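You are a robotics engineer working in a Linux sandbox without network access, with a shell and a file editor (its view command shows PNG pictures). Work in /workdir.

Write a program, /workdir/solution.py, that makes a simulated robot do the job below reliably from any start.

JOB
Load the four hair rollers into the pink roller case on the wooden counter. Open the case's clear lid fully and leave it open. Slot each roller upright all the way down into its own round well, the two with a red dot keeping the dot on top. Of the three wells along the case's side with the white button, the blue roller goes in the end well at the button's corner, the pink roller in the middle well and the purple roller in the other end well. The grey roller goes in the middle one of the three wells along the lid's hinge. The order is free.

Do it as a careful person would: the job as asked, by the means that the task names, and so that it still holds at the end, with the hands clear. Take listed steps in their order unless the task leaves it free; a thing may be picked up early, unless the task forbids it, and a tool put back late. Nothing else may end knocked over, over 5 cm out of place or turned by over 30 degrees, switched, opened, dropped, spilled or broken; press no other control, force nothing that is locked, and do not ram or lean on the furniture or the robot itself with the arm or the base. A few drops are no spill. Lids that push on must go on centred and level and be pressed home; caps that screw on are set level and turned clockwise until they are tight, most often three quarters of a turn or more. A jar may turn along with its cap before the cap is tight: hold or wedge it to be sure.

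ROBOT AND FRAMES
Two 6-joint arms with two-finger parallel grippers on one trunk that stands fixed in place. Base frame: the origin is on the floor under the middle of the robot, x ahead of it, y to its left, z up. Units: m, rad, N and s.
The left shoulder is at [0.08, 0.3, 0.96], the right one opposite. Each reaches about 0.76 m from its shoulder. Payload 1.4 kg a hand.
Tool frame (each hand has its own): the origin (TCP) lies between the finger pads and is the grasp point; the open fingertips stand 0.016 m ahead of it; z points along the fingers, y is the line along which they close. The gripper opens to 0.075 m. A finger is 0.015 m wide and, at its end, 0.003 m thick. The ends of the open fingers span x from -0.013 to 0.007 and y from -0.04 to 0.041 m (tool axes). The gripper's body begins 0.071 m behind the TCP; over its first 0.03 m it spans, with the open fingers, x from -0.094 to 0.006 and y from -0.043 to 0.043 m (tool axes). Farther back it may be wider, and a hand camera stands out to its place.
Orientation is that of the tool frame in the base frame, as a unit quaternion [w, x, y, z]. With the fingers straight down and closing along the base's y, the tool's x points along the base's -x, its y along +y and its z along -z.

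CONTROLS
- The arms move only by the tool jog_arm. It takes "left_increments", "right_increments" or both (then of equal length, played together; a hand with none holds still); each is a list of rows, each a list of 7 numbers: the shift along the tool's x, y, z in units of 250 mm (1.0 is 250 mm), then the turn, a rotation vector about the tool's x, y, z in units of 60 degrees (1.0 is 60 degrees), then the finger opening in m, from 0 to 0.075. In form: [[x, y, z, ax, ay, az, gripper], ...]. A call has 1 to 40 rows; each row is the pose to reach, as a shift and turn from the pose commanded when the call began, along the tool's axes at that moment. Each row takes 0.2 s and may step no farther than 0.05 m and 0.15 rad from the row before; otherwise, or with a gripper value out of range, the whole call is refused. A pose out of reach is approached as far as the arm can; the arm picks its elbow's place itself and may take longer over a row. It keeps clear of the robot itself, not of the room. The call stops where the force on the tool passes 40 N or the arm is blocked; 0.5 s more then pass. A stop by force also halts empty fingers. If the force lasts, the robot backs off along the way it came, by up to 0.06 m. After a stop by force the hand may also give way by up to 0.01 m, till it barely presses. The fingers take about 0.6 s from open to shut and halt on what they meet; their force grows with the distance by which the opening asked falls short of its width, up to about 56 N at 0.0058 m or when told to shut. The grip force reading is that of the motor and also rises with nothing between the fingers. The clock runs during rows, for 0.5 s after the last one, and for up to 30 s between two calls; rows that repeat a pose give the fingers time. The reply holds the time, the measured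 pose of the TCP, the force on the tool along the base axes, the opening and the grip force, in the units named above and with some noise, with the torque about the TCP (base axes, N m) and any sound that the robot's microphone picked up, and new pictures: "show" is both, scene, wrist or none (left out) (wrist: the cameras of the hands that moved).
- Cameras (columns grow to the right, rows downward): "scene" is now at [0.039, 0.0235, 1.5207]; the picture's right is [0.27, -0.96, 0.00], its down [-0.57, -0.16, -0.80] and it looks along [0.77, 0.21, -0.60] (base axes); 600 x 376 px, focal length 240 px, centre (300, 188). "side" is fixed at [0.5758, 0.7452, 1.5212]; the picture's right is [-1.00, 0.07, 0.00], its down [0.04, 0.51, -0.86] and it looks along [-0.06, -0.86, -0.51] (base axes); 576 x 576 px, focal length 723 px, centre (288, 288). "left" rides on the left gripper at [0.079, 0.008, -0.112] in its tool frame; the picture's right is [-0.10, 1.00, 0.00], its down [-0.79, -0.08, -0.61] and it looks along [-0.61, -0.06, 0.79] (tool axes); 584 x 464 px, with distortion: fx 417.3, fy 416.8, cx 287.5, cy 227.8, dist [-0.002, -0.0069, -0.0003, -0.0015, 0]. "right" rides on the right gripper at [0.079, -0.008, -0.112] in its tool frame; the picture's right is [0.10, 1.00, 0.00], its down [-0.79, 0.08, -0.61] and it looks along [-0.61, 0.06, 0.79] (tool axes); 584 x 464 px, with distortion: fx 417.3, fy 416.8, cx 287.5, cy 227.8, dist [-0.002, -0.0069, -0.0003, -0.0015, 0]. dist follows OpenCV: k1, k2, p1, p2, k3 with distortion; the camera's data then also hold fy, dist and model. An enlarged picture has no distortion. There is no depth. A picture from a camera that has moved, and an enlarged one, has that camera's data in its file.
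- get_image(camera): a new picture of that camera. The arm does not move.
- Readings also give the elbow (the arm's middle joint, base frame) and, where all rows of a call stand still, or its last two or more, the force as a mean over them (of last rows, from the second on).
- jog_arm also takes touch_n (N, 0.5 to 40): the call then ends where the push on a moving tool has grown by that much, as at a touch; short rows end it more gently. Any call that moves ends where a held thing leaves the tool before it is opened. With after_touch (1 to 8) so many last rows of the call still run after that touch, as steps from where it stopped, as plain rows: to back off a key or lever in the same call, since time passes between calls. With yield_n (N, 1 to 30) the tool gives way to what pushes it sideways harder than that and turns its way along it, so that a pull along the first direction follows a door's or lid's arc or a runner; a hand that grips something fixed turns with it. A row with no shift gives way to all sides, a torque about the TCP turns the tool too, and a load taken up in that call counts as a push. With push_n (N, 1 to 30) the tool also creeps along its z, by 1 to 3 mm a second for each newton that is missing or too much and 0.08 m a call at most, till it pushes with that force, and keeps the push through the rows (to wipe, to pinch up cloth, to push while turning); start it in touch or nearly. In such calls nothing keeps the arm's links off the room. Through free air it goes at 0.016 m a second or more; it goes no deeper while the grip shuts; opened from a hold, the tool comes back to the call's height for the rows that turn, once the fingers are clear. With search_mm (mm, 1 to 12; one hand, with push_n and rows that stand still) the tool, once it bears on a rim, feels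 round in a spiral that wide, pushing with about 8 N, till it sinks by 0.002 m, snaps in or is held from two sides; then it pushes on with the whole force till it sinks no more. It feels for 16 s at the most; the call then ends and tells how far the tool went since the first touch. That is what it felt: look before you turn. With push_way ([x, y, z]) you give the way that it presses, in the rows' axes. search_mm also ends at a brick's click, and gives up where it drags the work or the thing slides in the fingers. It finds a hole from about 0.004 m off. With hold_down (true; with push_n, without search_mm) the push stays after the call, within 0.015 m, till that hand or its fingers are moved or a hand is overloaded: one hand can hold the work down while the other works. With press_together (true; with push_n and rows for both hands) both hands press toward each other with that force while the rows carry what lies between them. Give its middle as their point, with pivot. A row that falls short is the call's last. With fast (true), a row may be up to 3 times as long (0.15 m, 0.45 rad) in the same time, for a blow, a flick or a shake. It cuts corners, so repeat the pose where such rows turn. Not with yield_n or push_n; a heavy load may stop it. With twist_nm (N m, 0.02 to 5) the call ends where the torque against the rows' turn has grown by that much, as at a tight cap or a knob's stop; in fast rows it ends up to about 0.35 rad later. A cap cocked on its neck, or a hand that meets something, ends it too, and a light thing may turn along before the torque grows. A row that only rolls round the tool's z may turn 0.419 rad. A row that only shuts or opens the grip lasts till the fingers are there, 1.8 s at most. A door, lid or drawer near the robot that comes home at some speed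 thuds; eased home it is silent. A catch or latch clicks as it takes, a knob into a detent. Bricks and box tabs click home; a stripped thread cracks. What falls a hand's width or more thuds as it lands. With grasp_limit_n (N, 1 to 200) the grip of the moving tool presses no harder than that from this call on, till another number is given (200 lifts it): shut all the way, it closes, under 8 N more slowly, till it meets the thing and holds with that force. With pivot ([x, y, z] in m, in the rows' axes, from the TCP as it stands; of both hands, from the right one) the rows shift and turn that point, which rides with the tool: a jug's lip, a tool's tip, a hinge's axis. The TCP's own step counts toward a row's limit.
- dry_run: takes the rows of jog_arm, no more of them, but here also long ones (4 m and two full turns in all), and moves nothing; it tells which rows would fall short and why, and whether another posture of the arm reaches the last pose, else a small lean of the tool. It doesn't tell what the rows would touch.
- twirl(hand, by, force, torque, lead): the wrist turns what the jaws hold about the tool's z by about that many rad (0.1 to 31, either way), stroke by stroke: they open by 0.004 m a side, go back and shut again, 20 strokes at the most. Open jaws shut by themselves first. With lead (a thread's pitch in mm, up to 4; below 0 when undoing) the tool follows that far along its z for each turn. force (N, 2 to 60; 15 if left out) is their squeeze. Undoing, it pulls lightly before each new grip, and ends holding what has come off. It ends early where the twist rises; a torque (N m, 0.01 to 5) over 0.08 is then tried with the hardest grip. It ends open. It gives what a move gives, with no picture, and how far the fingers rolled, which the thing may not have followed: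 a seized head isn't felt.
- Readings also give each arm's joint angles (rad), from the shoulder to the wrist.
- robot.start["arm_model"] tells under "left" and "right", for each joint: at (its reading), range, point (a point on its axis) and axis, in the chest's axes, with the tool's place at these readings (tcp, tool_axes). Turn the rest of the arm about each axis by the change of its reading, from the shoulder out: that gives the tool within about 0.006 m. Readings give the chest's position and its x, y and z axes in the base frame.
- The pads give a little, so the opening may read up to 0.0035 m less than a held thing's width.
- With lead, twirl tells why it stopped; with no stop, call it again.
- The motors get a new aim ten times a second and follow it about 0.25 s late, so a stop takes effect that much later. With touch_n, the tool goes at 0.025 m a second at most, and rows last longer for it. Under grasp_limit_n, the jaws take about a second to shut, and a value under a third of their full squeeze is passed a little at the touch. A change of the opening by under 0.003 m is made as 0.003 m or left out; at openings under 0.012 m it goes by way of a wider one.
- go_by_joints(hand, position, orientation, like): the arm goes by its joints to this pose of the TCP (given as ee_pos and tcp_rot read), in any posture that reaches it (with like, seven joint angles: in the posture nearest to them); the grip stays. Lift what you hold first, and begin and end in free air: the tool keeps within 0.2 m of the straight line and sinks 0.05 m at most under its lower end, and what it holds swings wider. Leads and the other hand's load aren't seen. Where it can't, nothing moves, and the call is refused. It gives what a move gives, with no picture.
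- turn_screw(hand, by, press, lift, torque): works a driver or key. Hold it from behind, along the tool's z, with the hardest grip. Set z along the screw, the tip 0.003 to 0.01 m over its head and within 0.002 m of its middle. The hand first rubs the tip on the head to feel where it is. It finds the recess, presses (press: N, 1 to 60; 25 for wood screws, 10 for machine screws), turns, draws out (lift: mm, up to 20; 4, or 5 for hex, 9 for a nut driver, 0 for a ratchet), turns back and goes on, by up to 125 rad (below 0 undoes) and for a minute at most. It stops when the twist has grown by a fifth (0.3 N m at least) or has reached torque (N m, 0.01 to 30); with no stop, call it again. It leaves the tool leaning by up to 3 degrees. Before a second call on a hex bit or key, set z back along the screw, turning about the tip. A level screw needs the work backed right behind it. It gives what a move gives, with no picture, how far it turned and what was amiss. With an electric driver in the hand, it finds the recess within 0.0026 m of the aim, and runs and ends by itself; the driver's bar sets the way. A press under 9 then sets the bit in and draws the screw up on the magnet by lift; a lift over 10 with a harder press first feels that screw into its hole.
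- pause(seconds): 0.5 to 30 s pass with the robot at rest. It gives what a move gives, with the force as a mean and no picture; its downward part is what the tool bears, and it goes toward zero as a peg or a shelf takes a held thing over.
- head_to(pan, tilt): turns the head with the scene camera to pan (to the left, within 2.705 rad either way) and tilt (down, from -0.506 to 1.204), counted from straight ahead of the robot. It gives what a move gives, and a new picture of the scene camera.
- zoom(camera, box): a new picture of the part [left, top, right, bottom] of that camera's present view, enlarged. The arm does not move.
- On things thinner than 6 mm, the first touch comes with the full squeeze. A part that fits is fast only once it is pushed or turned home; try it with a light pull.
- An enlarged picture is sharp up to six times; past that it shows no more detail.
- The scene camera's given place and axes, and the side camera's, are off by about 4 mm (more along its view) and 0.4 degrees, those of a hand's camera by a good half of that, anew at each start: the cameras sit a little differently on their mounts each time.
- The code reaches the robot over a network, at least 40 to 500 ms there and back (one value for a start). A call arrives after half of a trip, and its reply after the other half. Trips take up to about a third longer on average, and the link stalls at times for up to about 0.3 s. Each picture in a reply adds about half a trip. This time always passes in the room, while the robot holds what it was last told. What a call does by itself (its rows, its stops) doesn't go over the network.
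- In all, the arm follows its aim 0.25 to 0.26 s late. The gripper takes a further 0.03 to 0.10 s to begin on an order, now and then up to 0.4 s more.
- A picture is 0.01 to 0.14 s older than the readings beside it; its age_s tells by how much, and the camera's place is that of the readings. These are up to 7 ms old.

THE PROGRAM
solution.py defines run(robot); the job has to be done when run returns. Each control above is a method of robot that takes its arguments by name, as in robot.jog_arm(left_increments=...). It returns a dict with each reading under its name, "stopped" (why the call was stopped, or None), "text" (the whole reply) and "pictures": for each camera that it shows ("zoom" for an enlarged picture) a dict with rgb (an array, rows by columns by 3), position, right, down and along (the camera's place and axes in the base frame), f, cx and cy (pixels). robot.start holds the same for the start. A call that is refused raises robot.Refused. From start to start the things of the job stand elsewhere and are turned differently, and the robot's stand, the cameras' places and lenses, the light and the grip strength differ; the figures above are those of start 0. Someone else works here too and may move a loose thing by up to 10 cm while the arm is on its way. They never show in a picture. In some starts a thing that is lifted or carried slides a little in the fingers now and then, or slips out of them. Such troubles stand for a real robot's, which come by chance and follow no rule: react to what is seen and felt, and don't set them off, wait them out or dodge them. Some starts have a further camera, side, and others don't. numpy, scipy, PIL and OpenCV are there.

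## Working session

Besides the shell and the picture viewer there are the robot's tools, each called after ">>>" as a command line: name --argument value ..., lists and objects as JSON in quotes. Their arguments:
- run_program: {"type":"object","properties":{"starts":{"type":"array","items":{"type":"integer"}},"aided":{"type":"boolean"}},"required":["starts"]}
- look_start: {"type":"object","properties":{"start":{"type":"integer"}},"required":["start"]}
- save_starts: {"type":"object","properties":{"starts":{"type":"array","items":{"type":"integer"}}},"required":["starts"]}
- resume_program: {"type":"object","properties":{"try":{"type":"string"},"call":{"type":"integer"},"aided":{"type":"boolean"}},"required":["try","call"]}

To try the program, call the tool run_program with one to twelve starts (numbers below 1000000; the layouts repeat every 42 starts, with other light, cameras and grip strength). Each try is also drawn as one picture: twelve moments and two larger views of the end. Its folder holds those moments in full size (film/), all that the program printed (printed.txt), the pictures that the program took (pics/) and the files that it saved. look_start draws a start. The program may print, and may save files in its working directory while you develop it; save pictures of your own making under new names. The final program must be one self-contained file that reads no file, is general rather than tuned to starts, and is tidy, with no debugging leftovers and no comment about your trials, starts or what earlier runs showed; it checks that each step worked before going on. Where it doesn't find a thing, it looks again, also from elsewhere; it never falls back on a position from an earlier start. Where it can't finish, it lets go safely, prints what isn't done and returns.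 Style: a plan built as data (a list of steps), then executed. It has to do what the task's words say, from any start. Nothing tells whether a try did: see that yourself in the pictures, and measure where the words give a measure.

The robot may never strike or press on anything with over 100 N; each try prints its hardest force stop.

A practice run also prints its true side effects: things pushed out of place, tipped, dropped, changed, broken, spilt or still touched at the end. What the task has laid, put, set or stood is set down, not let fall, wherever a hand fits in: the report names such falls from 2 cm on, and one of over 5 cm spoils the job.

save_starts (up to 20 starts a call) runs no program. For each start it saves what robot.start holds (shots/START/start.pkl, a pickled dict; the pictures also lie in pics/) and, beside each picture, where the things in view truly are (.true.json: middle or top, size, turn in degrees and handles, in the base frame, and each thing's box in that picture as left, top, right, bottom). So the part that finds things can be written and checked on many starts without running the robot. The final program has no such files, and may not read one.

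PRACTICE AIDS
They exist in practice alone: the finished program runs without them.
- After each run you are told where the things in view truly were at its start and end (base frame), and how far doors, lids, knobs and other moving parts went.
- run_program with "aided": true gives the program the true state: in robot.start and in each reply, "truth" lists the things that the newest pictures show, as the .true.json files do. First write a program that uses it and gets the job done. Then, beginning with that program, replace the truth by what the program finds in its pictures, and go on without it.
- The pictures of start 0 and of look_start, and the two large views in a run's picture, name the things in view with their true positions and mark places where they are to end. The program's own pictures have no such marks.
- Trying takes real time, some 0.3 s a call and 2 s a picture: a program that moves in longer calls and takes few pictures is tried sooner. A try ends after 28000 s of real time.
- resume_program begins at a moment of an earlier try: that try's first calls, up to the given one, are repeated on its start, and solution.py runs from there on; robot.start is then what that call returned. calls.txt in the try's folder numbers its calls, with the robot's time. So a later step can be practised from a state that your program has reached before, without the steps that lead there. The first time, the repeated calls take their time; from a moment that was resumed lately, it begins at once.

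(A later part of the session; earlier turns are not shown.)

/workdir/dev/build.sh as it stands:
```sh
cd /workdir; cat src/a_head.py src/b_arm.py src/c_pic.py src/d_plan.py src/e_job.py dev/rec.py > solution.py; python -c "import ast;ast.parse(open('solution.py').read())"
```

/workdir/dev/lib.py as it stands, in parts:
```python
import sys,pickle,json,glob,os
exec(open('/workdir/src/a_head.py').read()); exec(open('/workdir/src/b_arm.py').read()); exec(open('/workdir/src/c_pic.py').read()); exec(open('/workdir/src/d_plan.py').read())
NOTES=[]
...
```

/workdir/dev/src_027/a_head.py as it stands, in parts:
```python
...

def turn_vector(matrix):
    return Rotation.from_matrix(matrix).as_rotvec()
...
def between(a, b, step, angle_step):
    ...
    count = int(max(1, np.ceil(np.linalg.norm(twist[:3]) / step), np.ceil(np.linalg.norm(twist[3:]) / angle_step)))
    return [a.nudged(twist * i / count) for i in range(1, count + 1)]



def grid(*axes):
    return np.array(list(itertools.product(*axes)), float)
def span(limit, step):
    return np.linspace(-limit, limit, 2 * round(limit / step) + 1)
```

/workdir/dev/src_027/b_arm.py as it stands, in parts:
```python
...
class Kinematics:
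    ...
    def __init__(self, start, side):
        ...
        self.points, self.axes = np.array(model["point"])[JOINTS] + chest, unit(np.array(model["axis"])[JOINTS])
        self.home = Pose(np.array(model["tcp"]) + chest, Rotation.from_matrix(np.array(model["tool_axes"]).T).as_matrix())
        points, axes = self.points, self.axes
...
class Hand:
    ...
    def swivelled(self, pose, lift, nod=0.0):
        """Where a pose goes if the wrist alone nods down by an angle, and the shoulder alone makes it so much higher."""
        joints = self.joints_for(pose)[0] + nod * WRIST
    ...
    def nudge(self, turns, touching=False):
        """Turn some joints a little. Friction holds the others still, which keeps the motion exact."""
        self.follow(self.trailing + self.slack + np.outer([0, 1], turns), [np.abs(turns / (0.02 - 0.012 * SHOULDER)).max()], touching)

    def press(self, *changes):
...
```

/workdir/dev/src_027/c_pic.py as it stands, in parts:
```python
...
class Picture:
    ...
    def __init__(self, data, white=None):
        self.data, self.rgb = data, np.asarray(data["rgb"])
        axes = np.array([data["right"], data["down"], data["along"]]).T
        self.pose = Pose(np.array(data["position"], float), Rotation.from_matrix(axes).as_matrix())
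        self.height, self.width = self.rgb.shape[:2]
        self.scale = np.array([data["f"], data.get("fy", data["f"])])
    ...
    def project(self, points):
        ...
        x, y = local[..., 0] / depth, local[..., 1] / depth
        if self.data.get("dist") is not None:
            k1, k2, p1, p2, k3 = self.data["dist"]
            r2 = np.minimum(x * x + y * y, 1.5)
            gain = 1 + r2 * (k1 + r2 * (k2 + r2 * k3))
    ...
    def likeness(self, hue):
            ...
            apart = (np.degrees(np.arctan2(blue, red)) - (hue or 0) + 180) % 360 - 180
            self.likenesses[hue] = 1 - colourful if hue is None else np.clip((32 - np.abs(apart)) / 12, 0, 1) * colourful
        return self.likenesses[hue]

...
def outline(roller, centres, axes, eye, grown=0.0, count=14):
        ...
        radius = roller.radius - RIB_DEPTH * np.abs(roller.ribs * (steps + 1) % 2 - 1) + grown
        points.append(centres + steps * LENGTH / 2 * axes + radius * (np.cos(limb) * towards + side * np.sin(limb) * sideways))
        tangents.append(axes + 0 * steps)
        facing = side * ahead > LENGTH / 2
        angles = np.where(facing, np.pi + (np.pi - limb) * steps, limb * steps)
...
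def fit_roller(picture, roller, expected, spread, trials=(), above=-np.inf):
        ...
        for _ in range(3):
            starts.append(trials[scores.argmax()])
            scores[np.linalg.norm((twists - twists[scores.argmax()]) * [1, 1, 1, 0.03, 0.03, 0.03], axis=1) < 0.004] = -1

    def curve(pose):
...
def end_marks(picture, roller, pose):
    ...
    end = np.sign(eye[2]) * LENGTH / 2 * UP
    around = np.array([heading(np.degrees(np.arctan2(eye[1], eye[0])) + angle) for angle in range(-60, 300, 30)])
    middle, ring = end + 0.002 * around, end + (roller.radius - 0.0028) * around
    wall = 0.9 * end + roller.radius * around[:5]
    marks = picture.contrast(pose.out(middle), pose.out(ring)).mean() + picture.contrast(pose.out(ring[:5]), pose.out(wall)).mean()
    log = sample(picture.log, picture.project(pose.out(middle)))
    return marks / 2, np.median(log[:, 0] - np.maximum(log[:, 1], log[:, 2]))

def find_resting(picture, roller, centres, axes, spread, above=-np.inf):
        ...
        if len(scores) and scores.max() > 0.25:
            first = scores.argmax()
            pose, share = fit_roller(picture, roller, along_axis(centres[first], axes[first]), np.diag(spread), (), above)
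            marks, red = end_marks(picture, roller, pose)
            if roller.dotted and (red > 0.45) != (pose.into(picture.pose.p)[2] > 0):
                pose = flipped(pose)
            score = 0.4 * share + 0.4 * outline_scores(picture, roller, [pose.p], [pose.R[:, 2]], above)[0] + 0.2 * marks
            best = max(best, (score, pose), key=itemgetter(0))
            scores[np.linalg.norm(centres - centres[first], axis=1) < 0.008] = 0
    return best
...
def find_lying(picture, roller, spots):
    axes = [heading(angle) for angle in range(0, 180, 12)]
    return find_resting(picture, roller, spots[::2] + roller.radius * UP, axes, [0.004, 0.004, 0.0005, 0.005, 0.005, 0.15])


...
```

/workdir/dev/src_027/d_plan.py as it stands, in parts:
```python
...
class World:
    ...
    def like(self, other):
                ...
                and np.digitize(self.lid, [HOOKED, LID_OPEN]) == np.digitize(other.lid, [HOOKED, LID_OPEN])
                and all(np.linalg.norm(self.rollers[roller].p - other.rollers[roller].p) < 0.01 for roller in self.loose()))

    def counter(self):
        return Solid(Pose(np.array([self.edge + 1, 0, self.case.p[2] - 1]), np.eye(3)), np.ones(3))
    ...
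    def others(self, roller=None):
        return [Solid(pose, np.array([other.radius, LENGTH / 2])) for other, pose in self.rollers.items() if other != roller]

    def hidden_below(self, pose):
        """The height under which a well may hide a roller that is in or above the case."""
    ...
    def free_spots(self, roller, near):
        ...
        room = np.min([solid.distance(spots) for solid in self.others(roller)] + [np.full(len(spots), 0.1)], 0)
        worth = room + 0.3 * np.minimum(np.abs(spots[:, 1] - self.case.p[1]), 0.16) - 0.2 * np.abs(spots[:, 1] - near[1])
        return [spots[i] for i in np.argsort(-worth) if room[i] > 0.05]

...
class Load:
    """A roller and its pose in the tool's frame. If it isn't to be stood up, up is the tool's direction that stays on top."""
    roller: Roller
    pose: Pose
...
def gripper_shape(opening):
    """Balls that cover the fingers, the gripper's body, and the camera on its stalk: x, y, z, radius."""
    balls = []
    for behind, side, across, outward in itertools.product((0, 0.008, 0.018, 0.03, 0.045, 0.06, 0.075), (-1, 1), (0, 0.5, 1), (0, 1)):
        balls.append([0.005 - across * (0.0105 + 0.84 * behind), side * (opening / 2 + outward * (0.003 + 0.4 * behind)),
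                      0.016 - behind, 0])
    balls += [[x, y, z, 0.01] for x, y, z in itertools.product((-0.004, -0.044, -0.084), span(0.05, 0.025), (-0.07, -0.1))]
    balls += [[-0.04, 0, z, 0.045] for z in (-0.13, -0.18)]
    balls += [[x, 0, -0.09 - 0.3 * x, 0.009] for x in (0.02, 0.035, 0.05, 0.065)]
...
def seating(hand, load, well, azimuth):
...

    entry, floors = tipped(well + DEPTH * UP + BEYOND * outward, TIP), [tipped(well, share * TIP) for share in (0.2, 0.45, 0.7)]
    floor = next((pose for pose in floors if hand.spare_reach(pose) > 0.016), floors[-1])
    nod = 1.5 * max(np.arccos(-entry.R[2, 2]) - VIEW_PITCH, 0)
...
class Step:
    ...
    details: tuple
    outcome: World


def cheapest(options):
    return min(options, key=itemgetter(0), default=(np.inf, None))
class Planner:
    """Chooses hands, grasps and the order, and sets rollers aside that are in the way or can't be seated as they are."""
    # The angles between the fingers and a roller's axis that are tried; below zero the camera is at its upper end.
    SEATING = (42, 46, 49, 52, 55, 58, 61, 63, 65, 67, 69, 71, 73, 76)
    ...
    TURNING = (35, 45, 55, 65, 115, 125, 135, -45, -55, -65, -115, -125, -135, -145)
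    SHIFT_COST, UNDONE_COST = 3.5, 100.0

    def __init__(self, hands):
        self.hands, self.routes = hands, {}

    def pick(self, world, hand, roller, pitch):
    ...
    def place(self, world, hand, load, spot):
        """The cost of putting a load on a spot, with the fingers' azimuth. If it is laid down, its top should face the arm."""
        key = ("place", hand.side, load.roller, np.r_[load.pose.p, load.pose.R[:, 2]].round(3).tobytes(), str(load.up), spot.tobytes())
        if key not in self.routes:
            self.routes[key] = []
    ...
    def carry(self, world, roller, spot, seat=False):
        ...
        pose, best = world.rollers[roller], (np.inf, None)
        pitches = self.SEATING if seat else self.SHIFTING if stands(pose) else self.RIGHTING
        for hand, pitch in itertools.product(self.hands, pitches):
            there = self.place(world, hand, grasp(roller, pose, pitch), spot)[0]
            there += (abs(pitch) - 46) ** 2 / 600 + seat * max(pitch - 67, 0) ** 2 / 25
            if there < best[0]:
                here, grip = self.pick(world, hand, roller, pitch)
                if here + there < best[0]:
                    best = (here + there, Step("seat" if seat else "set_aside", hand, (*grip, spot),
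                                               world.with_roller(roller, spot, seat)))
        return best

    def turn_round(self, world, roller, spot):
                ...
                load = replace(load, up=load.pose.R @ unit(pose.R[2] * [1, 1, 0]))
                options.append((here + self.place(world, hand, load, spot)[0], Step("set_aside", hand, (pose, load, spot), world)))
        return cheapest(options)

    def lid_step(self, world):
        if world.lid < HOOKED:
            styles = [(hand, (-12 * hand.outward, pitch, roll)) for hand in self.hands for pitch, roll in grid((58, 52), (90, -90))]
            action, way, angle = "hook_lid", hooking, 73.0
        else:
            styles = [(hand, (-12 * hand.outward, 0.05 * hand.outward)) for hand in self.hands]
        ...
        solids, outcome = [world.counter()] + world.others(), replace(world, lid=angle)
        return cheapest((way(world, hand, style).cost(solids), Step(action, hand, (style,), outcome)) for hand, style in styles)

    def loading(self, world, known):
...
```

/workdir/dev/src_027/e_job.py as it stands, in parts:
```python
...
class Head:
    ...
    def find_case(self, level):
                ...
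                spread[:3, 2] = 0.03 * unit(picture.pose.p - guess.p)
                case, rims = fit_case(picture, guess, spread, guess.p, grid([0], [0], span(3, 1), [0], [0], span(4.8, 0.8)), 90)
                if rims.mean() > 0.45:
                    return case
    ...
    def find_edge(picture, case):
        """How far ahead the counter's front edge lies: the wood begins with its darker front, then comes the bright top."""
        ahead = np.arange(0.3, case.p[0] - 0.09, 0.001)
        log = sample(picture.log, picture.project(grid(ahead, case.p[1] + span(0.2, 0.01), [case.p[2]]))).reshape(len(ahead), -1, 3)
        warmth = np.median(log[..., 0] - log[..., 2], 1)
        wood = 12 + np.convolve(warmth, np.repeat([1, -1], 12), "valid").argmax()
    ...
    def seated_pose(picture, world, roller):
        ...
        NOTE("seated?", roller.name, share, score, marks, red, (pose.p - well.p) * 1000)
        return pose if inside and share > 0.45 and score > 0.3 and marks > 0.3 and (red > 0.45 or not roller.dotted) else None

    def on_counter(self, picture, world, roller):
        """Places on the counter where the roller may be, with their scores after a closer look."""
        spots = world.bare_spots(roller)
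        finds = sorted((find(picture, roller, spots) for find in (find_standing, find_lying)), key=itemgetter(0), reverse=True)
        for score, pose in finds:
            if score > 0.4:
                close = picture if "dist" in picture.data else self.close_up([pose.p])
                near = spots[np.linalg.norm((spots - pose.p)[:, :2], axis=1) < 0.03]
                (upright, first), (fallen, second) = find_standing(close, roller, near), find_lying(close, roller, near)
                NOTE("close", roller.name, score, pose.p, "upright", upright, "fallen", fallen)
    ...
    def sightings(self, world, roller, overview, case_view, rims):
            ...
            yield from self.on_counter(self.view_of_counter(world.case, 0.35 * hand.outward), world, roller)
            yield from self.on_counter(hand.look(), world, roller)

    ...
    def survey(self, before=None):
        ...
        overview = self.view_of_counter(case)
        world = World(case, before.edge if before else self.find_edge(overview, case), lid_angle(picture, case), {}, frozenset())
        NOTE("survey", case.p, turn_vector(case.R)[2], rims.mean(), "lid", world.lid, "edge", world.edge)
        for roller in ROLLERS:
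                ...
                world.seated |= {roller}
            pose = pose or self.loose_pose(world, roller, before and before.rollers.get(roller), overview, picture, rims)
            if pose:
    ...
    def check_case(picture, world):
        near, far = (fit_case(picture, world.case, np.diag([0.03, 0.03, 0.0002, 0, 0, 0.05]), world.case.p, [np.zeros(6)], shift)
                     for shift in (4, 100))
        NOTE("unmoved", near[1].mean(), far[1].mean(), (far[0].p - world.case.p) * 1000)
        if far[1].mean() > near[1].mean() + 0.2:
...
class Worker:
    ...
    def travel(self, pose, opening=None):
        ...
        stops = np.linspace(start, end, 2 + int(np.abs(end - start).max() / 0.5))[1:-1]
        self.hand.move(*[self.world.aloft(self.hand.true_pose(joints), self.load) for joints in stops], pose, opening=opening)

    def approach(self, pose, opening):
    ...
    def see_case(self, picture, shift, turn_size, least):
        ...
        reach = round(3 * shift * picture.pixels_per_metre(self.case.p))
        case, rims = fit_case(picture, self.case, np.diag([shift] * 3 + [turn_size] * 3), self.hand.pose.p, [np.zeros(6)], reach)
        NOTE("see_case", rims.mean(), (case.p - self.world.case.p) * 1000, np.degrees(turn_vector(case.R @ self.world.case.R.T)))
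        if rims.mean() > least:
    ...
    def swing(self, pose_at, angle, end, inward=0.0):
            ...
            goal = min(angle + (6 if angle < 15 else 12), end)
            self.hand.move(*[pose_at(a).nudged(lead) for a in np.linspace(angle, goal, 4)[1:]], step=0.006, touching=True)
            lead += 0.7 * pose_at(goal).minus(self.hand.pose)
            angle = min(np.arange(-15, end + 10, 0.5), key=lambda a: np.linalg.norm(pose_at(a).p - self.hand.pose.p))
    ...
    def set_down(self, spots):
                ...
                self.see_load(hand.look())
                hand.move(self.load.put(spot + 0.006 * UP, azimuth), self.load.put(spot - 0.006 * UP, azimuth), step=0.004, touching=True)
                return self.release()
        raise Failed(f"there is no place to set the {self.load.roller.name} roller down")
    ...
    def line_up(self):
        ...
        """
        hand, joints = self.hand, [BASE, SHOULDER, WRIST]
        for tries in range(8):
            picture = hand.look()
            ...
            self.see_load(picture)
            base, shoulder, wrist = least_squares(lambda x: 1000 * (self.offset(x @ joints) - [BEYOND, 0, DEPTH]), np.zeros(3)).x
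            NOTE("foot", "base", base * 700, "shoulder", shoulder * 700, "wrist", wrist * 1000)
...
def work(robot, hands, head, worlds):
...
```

```bash
cd /workdir && cat > dev/ed1.py <<'EOF'
def sub(f, *pairs):
    s=open('src/'+f).read()
    for a,b in pairs:
        assert s.count(a)==1,(f,s.count(a),a)
        s=s.replace(a,b)
    open('src/'+f,'w').write(s)

sub('a_head.py',
('for i in range(1, count + 1)]\n\n\n\ndef grid','for i in range(1, count + 1)]\n\n\ndef grid'),
('''    return np.linspace(-limit, limit, 2 * round(limit / step) + 1)
''','''    return np.linspace(-limit, limit, 2 * round(limit / step) + 1)


def around(spots, point, radius):
    return spots[np.linalg.norm((spots - point)[:, :2], axis=1) < radius]

'''),
('''def turn_vector(matrix):''','''def squared_up(axes):
    """The true rotation that is nearest to three roughly square axes."""
    return Rotation.from_matrix(np.transpose(axes)).as_matrix()


def turn_vector(matrix):'''),
)
sub('b_arm.py',
('Rotation.from_matrix(np.array(model["tool_axes"]).T).as_matrix())','squared_up(model["tool_axes"]))'),
('"""Where a pose goes if the wrist alone nods down by an angle, and the shoulder alone makes it so much higher."""',
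 '"""Where a pose goes if the wrist alone nods down by an angle, and the shoulder alone lifts it so much."""'),
('''        self.follow(self.trailing + self.slack + np.outer([0, 1], turns), [np.abs(turns / (0.02 - 0.012 * SHOULDER)).max()], touching)
''','''        rows = np.abs(turns / (0.02 - 0.012 * SHOULDER)).max()
        self.follow(self.trailing + self.slack + np.outer([0, 1], turns), [rows], touching)
'''),
)
sub('c_pic.py',
('''        self.data, self.rgb = data, np.asarray(data["rgb"])
        axes = np.array([data["right"], data["down"], data["along"]]).T
        self.pose = Pose(np.array(data["position"], float), Rotation.from_matrix(axes).as_matrix())
''','''        self.rgb, self.distortion = np.asarray(data["rgb"]), data.get("dist")
        self.pose = Pose(np.array(data["position"], float), squared_up([data["right"], data["down"], data["along"]]))
'''),
('''        if self.data.get("dist") is not None:
            k1, k2, p1, p2, k3 = self.data["dist"]
''','''        if self.distortion is not None:
            k1, k2, p1, p2, k3 = self.distortion
'''),
('''            self.likenesses[hue] = 1 - colourful if hue is None else np.clip((32 - np.abs(apart)) / 12, 0, 1) * colourful
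''','''            matching = np.clip((32 - np.abs(apart)) / 12, 0, 1)
            self.likenesses[hue] = 1 - colourful if hue is None else matching * colourful
'''),
('''        points.append(centres + steps * LENGTH / 2 * axes + radius * (np.cos(limb) * towards + side * np.sin(limb) * sideways))
''','''        points.append(centres + steps * LENGTH / 2 * axes
                      + radius * (np.cos(limb) * towards + side * np.sin(limb) * sideways))
'''),
('''            starts.append(trials[scores.argmax()])
            scores[np.linalg.norm((twists - twists[scores.argmax()]) * [1, 1, 1, 0.03, 0.03, 0.03], axis=1) < 0.004] = -1
''','''            first = scores.argmax()
            starts.append(trials[first])
            scores[np.linalg.norm((twists - twists[first]) * [1, 1, 1, 0.03, 0.03, 0.03], axis=1) < 0.004] = -1
'''),
('''    around = np.array([heading(np.degrees(np.arctan2(eye[1], eye[0])) + angle) for angle in range(-60, 300, 30)])
    middle, ring = end + 0.002 * around, end + (roller.radius - 0.0028) * around
    wall = 0.9 * end + roller.radius * around[:5]
    marks = picture.contrast(pose.out(middle), pose.out(ring)).mean() + picture.contrast(pose.out(ring[:5]), pose.out(wall)).mean()
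    log = sample(picture.log, picture.project(pose.out(middle)))
''','''    circle = np.array([heading(np.degrees(np.arctan2(eye[1], eye[0])) + angle) for angle in range(-60, 300, 30)])
    middle, ring = pose.out(end + 0.002 * circle), pose.out(end + (roller.radius - 0.0028) * circle)
    wall = pose.out(0.9 * end + roller.radius * circle[:5])
    marks = picture.contrast(middle, ring).mean() + picture.contrast(ring[:5], wall).mean()
    log = sample(picture.log, picture.project(middle))
'''),
('''            pose, share = fit_roller(picture, roller, along_axis(centres[first], axes[first]), np.diag(spread), (), above)
''','''            guess = along_axis(centres[first], axes[first])
            pose, share = fit_roller(picture, roller, guess, np.diag(spread), (), above)
'''),
('''            score = 0.4 * share + 0.4 * outline_scores(picture, roller, [pose.p], [pose.R[:, 2]], above)[0] + 0.2 * marks
            best = max(best, (score, pose), key=itemgetter(0))
''','''            outlined = outline_scores(picture, roller, [pose.p], [pose.R[:, 2]], above)[0]
            best = max(best, (0.4 * share + 0.4 * outlined + 0.2 * marks, pose), key=itemgetter(0))
'''),
('''    axes = [heading(angle) for angle in range(0, 180, 12)]
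    return find_resting(picture, roller, spots[::2] + roller.radius * UP, axes, [0.004, 0.004, 0.0005, 0.005, 0.005, 0.15])
''','''    centres, axes = spots[::2] + roller.radius * UP, [heading(angle) for angle in range(0, 180, 12)]
    return find_resting(picture, roller, centres, axes, [0.004, 0.004, 0.0005, 0.005, 0.005, 0.15])
'''),
)
sub('d_plan.py',
('''                and all(np.linalg.norm(self.rollers[roller].p - other.rollers[roller].p) < 0.01 for roller in self.loose()))
''','''                and all(np.linalg.norm(self.rollers[roller].p - other.rollers[roller].p) < 0.01
                        for roller in self.loose()))
'''),
('''        return [Solid(pose, np.array([other.radius, LENGTH / 2])) for other, pose in self.rollers.items() if other != roller]
''','''        return [Solid(pose, np.array([other.radius, LENGTH / 2]))
                for other, pose in self.rollers.items() if other != roller]
'''),
('''        worth = room + 0.3 * np.minimum(np.abs(spots[:, 1] - self.case.p[1]), 0.16) - 0.2 * np.abs(spots[:, 1] - near[1])
''','''        aside = np.minimum(np.abs(spots[:, 1] - self.case.p[1]), 0.16)
        worth = room + 0.3 * aside - 0.2 * np.abs(spots[:, 1] - near[1])
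'''),
('''    """A roller and its pose in the tool's frame. If it isn't to be stood up, up is the tool's direction that stays on top."""
''','''    """A roller and its pose in the tool's frame. Unless it is to be stood up, the tool's direction up stays on top."""
'''),
('''    balls = []
    for behind, side, across, outward in itertools.product((0, 0.008, 0.018, 0.03, 0.045, 0.06, 0.075), (-1, 1), (0, 0.5, 1), (0, 1)):
        balls.append([0.005 - across * (0.0105 + 0.84 * behind), side * (opening / 2 + outward * (0.003 + 0.4 * behind)),
                      0.016 - behind, 0])
    balls += [[x, y, z, 0.01] for x, y, z in itertools.product((-0.004, -0.044, -0.084), span(0.05, 0.025), (-0.07, -0.1))]
''','''    balls = [[0.005 - across * (0.0105 + 0.84 * behind), side * (opening / 2 + outward * (0.003 + 0.4 * behind)),
              0.016 - behind, 0]
             for behind in (0, 0.008, 0.018, 0.03, 0.045, 0.06, 0.075)
             for side, across, outward in grid((-1, 1), (0, 0.5, 1), (0, 1))]
    balls += [[x, y, z, 0.01] for x, y, z in grid((-0.004, -0.044, -0.084), span(0.05, 0.025), (-0.07, -0.1))]
'''),
('''    entry, floors = tipped(well + DEPTH * UP + BEYOND * outward, TIP), [tipped(well, share * TIP) for share in (0.2, 0.45, 0.7)]
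''','''    entry = tipped(well + DEPTH * UP + BEYOND * outward, TIP)
    floors = [tipped(well, share * TIP) for share in (0.2, 0.45, 0.7)]
'''),
('''    outcome: World

''','''    outcome: World
    roller: Roller = None

'''),
('''    """Chooses hands, grasps and the order, and sets rollers aside that are in the way or can't be seated as they are."""
''','''    """Chooses hands, grasps and the order, and sets rollers aside that are in the way or can't be seated from there."""
'''),
('''    SHIFT_COST, UNDONE_COST = 3.5, 100.0

    def __init__(self, hands):
        self.hands, self.routes = hands, {}
''','''    SHIFT_COST, RETRY_COST, UNDONE_COST = 3.5, 1.0, 100.0

    def __init__(self, hands, failures=()):
        self.hands, self.failures, self.routes = hands, failures, {}

    def doubt(self, action, hand, roller=None):
        """The cost of trying a step again that has gone wrong before."""
        count = sum((step.action, step.hand, step.roller) == (action, hand, roller) for step in self.failures)
        return self.RETRY_COST * count ** 2
'''),
('''        """The cost of putting a load on a spot, with the fingers' azimuth. If it is laid down, its top should face the arm."""
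        key = ("place", hand.side, load.roller, np.r_[load.pose.p, load.pose.R[:, 2]].round(3).tobytes(), str(load.up), spot.tobytes())
''','''        """The cost of putting a load on a spot, with the fingers' azimuth. Laid down, its top should face the arm."""
        hold = np.r_[load.pose.p, load.pose.R[:, 2]].round(3)
        key = ("place", hand.side, load.roller, hold.tobytes(), str(load.up), spot.tobytes())
'''),
('''        pitches = self.SEATING if seat else self.SHIFTING if stands(pose) else self.RIGHTING
''','''        action, outcome = "seat" if seat else "set_aside", world.with_roller(roller, spot, seat)
        pitches = self.SEATING if seat else self.SHIFTING if stands(pose) else self.RIGHTING
'''),
('''            there += (abs(pitch) - 46) ** 2 / 600 + seat * max(pitch - 67, 0) ** 2 / 25
''','''            there += (abs(pitch) - 46) ** 2 / 600 + seat * max(pitch - 67, 0) ** 2 / 25
            there += self.doubt(action, hand, roller)
'''),
('''                    best = (here + there, Step("seat" if seat else "set_aside", hand, (*grip, spot),
                                               world.with_roller(roller, spot, seat)))
''','''                    best = (here + there, Step(action, hand, (*grip, spot), outcome, roller))
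'''),
('''                options.append((here + self.place(world, hand, load, spot)[0], Step("set_aside", hand, (pose, load, spot), world)))
''','''                there = self.place(world, hand, load, spot)[0] + self.doubt("set_aside", hand, roller)
                options.append((here + there, Step("set_aside", hand, (pose, load, spot), world, roller)))
'''),
('''            styles = [(hand, (-12 * hand.outward, pitch, roll)) for hand in self.hands for pitch, roll in grid((58, 52), (90, -90))]
''','''            styles = [(hand, (-12 * hand.outward, pitch, roll))
                      for hand in self.hands for pitch, roll in grid((58, 52), (90, -90))]
'''),
('''        return cheapest((way(world, hand, style).cost(solids), Step(action, hand, (style,), outcome)) for hand, style in styles)
''','''        return cheapest((way(world, hand, style).cost(solids) + self.doubt(action, hand),
                         Step(action, hand, (style,), outcome)) for hand, style in styles)
'''),
)
sub('e_job.py',
('''                case, rims = fit_case(picture, guess, spread, guess.p, grid([0], [0], span(3, 1), [0], [0], span(4.8, 0.8)), 90)
''','''                trials = grid([0], [0], span(3, 1), [0], [0], span(4.8, 0.8))
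                case, rims = fit_case(picture, guess, spread, guess.p, trials, 90)
'''),
('''        """How far ahead the counter's front edge lies: the wood begins with its darker front, then comes the bright top."""
''','''        """How far ahead the counter's edge lies: the wood begins with its darker front, then comes the bright top."""
'''),
('''        log = sample(picture.log, picture.project(grid(ahead, case.p[1] + span(0.2, 0.01), [case.p[2]]))).reshape(len(ahead), -1, 3)
''','''        points = grid(ahead, case.p[1] + span(0.2, 0.01), [case.p[2]]).reshape(len(ahead), -1, 3)
        log = sample(picture.log, picture.project(points))
'''),
('''        return pose if inside and share > 0.45 and score > 0.3 and marks > 0.3 and (red > 0.45 or not roller.dotted) else None
''','''        clear = share > 0.45 and score > 0.3 and marks > 0.3
        return pose if inside and clear and (red > 0.45 or not roller.dotted) else None
'''),
('''    def on_counter(self, picture, world, roller):
        """Places on the counter where the roller may be, with their scores after a closer look."""
        spots = world.bare_spots(roller)
        finds = sorted((find(picture, roller, spots) for find in (find_standing, find_lying)), key=itemgetter(0), reverse=True)
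        for score, pose in finds:
            if score > 0.4:
                close = picture if "dist" in picture.data else self.close_up([pose.p])
                near = spots[np.linalg.norm((spots - pose.p)[:, :2], axis=1) < 0.03]
''','''    def on_counter(self, picture, world, roller, enlarge=True):
        """Places on the counter where the roller may be, with their scores after a closer look."""
        spots = world.bare_spots(roller)
        finds = [find(picture, roller, spots) for find in (find_standing, find_lying)]
        for score, pose in sorted(finds, key=itemgetter(0), reverse=True):
            if score > 0.4:
                close, near = self.close_up([pose.p]) if enlarge else picture, around(spots, pose.p, 0.03)
'''),
('''self.on_counter(hand.look(), world, roller)''','''self.on_counter(hand.look(), world, roller, enlarge=False)'''),
('''            spots = world.bare_spots(roller)
            score, pose = find_standing(overview, roller, spots[np.linalg.norm((spots - last.p)[:, :2], axis=1) < 0.008])
''','''            score, pose = find_standing(overview, roller, around(world.bare_spots(roller), last.p, 0.008))
'''),
('''        world = World(case, before.edge if before else self.find_edge(overview, case), lid_angle(picture, case), {}, frozenset())
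''','''        edge, known = (before.edge, before.rollers) if before else (self.find_edge(overview, case), {})
        world = World(case, edge, lid_angle(picture, case), {}, frozenset())
'''),
('''before and before.rollers.get(roller), overview''','''known.get(roller), overview'''),
('''        near, far = (fit_case(picture, world.case, np.diag([0.03, 0.03, 0.0002, 0, 0, 0.05]), world.case.p, [np.zeros(6)], shift)
                     for shift in (4, 100))
''','''        spread = np.diag([0.03, 0.03, 0.0002, 0, 0, 0.05])
        near, far = (fit_case(picture, world.case, spread, world.case.p, [np.zeros(6)], shift) for shift in (4, 100))
'''),
('''        self.hand.move(*[self.world.aloft(self.hand.true_pose(joints), self.load) for joints in stops], pose, opening=opening)
''','''        way = [self.world.aloft(self.hand.true_pose(joints), self.load) for joints in stops]
        self.hand.move(*way, pose, opening=opening)
'''),
('''        case, rims = fit_case(picture, self.case, np.diag([shift] * 3 + [turn_size] * 3), self.hand.pose.p, [np.zeros(6)], reach)
''','''        spread = np.diag([shift] * 3 + [turn_size] * 3)
        case, rims = fit_case(picture, self.case, spread, self.hand.pose.p, [np.zeros(6)], reach)
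'''),
('''            self.hand.move(*[pose_at(a).nudged(lead) for a in np.linspace(angle, goal, 4)[1:]], step=0.006, touching=True)
''','''            arc = [pose_at(a).nudged(lead) for a in np.linspace(angle, goal, 4)[1:]]
            self.hand.move(*arc, step=0.006, touching=True)
'''),
('''                hand.move(self.load.put(spot + 0.006 * UP, azimuth), self.load.put(spot - 0.006 * UP, azimuth), step=0.004, touching=True)
''','''                down = [self.load.put(spot + height * UP, azimuth) for height in (0.006, -0.006)]
                hand.move(*down, step=0.004, touching=True)
'''),
('''        hand, joints = self.hand, [BASE, SHOULDER, WRIST]
''','''        hand, joints, mouth = self.hand, [BASE, SHOULDER, WRIST], [BEYOND, 0, DEPTH]
'''),
('''(self.offset(x @ joints) - [BEYOND, 0, DEPTH]), np.zeros(3)).x''','''(self.offset(x @ joints) - mouth), np.zeros(3)).x'''),
('''    for _ in range(16):
        world = worlds[-1]
        plan = [Step("calibrate", hand, (), world) for hand in hands if len(hand.fixes) < 3] or Planner(hands).plan(world)
''','''    failures = []
    for _ in range(16):
        plan = [Step("calibrate", hand, (), worlds[-1]) for hand in hands if len(hand.fixes) < 3]
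        plan = plan or Planner(hands, failures).plan(worlds[-1])
'''),
('''            if not worlds[-1].like(step.outcome):
                break
''','''            if not worlds[-1].like(step.outcome):
                failures.append(step)
                break
'''),
('''    undone = [f"the {roller.name} roller is not in its well" for roller in ROLLERS if not worlds or roller not in worlds[-1].seated]
    if not worlds or worlds[-1].lid < LID_OPEN:
        undone.append("the lid is not fully open")
    print("Not done: " + "; ".join(undone) if undone else "Done: the lid is open and all four rollers are in their wells")
''','''    lid, seated = (worlds[-1].lid, worlds[-1].seated) if worlds else (0.0, ())
    undone = [f"the {roller.name} roller is not in its well" for roller in ROLLERS if roller not in seated]
    if lid < LID_OPEN:
        undone.append("the lid is not fully open")
    print("Not done: " + "; ".join(undone) if undone else "Done: the lid is open and each roller is in its well")
'''),
)
EOF
python dev/ed1.py && cat > dev/final.sh <<'EOF'
cd /workdir; cat src/a_head.py src/b_arm.py src/c_pic.py src/d_plan.py src/e_job.py | grep -v '^ *NOTE(' > solution.py; python -c "import ast;ast.parse(open('solution.py').read())"; grep -c NOTE solution.py
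EOF
sh dev/final.sh; awk 'length>120 {print FILENAME":"FNR": "length": "$0}' solution.py; grep -n "\.data" src/*.py dev/lib.py dev/t15.py dev/t25.py; cat dev/t15.py; cat dev/lib.py
```

```text
0
exec(open('dev/lib.py').read())
import time,types
rng=np.random.default_rng(int(sys.argv[3]) if len(sys.argv)>3 else 0)
def d(a):
    l=[d for d in a.details if isinstance(d,Load)]
    return a.action[:5]+':'+a.hand.side[0]+(':%s%d'%(l[0].roller.name[:2],np.degrees(np.arctan2(-l[0].pose.R[0,2],-l[0].pose.R[2,2])).round())+('' if l[0].up is None else 'lay') if l else '')
def layout(n):
    st=pickle.load(open(f'shots/{n}/start.pkl','rb')); t=[]
    for f in glob.glob(f'shots/{n}/pics/*.true.json'):
        for r in json.load(open(f))['things']:
            if not any(r['name']==u['name'] and r.get('centre')==u.get('centre') for u in t): t.append(r)
    o=named(t)
    if len(o)<4: return None
    y0=[r for r in t if 'roller set lid' in r['name']][0]['pivot'][1]
    hands=[Hand(types.SimpleNamespace(start=st),s) for s in('left','right')]
    for h in hands: h.errors=rng.normal(size=17)*ERROR_SIZE*0.6
    return hands,World(Pose(np.array([.71,y0,.85]),np.eye(3)),.47,0.,{RL[k]:along_axis(r['centre'],UP) for k,r in o.items()},frozenset())
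if __name__=='__main__' and sys.argv[0].endswith('t15.py'):
  for n in range(int(sys.argv[1]),int(sys.argv[2])):
    L=layout(n)
    if not L: print(n,'incomplete'); continue
    hands,w=L
    t0=time.time(); P=Planner(hands); c,steps=P.arranging(w,2)
    g=[s for s in steps if s.action=='seat' and s.details[1].roller.name=='grey']
    sp=''
    if g:
        s=g[0]; az=P.place(replace(w,lid=105.,rollers={}),s.hand,s.details[1],s.details[2])[1]; sp='spare %.1f'%(1000*min(s.hand.spare_reach(p) for p in seating(s.hand,s.details[1],s.details[2],az)))
    print(n,w.case.p[1],'%.1f'%c,' '.join(map(d,steps)),sp,'%.0fs'%(time.time()-t0),flush=True)
import sys,pickle,json,glob,os
exec(open('/workdir/src/a_head.py').read()); exec(open('/workdir/src/b_arm.py').read()); exec(open('/workdir/src/c_pic.py').read()); exec(open('/workdir/src/d_plan.py').read())
NOTES=[]
def NOTE(*a): NOTES.append(a)
from scipy.ndimage import map_coordinates
np.set_printoptions(precision=4,suppress=True,linewidth=200)
from PIL import Image
def loadpic(path):
    d=json.load(open(path.replace('.png','.json'))); d['rgb']=np.array(Image.open(path).convert('RGB')); return d
def reading(o,side):
    w,x,y,z=o[side+'_tcp_rot']; return Pose(np.array(o[side+'_ee_pos']),Rotation.from_quat([x,y,z,w]).as_matrix())
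def track(run):
    start,log,notes=pickle.load(open(run+'/log.pkl','rb'))[:3]; out={}
    for side in('left','right'):
        K=Kinematics(start,side); cmd=reading(start,side); rec=[]
        for i,(n,k,o) in enumerate(log):
            if n=='jog_arm' and side+'_increments' in k:
                path=[K.solve(cmd)[0]]
                for r in k[side+'_increments']:
                    c=cmd@Pose(np.array(r[:3])*.25,turn(np.array(r[3:6])*np.radians(60))); path.append(K.solve(c)[0])
                cmd=c; m=reading(o,side)
                rec.append(dict(i=i+1,path=np.array(path),q=K.solve(m)[0],cmd=cmd,meas=m,stopped=o['stopped'],oor='out of reach' in o['text'],spare=K.solve(cmd)[1],F=np.array(o[side+'_wrist_force'])))
        out[side]=(K,rec)
    return start,out

def named(t):
    o={}
    for r in t:
        if r['name']=='hair curler': o['pink' if r['size'][0]<0.032 else 'blue']=r
    hv=sorted([r for r in t if r['name']=='heated roller'],key=lambda r:r['centre'][1])
    if len(hv)==2: o['grey'],o['purple']=hv
    return o
RL={r.name:r for r in ROLLERS}
def looks(run):
    """call -> (picture with calibrated pose, tcp pose, truth list)"""
    start,log,notes=pickle.load(open(run+'/log.pkl','rb'))
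    files=[f for f in sorted(glob.glob(run+'/pics/*.png')) if ('_left' in f or '_right' in f) and '/000_' not in f]
    L=[n for n in notes if n[0]=='look']; assert len(L)==len(files),(len(L),len(files))
    out={}
    for f,(_,call,side,cp,cR,tp,tR) in zip(files,L):
        def make(f=f,cp=cp,cR=cR):
            p=Picture(loadpic(f)); p.pose=Pose(cp,cR); return p
        out[call]=(make,Pose(tp,tR),log[call-1][2].get('truth'),f)
    return out
def show(p,items,name=None,sc=2):
    im=cv2.resize(p.rgb[...,::-1],None,fx=sc,fy=sc,interpolation=cv2.INTER_CUBIC)
    for P,col in items:
        for u,v in p.project(P): cv2.circle(im,(int(round((u+.5)*sc-.5)),int(round((v+.5)*sc-.5))),1,col,-1)
    if name: cv2.imwrite(name,im)
    return im

def headwhite(run):
    return Picture(loadpic(sorted(glob.glob(run+'/pics/*_scene.png'))[1])).white
def zooms(run):
    """(call, file, truth, kind) of the head zooms of a run"""
    start,log,notes=pickle.load(open(run+'/log.pkl','rb'))
    files=sorted(glob.glob(run+'/pics/*_zoom.png'))
    calls=[(i+1,k,o) for i,(n,k,o) in enumerate(log) if n=='zoom']
    assert len(calls)==len(files)
    return [(c,f,o.get('truth'),k['box']) for (c,k,o),f in zip(calls,files)]
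```

```bash
cd /workdir && python dev/t15.py 19 23 && sh dev/build.sh
```

```text
19 -0.06 8.5 hook_:r push_:r seat:r:gr67 seat:r:bl46 seat:l:pi61 seat:l:pu52 spare 21.6 9s
20 0.04 12.1 set_a:l:pi46 hook_:l push_:l seat:l:gr67 seat:l:pi52 seat:l:pu49 seat:r:bl52 spare 22.1 15s
21 -0.01 7.3 hook_:l push_:l seat:l:gr63 seat:l:pu46 seat:r:pi52 seat:r:bl46 spare 23.8 11s
22 -0.01 9.8 hook_:r push_:r seat:r:gr67 seat:l:pu55 seat:r:pi55 seat:r:bl49 spare 14.2 8s
```

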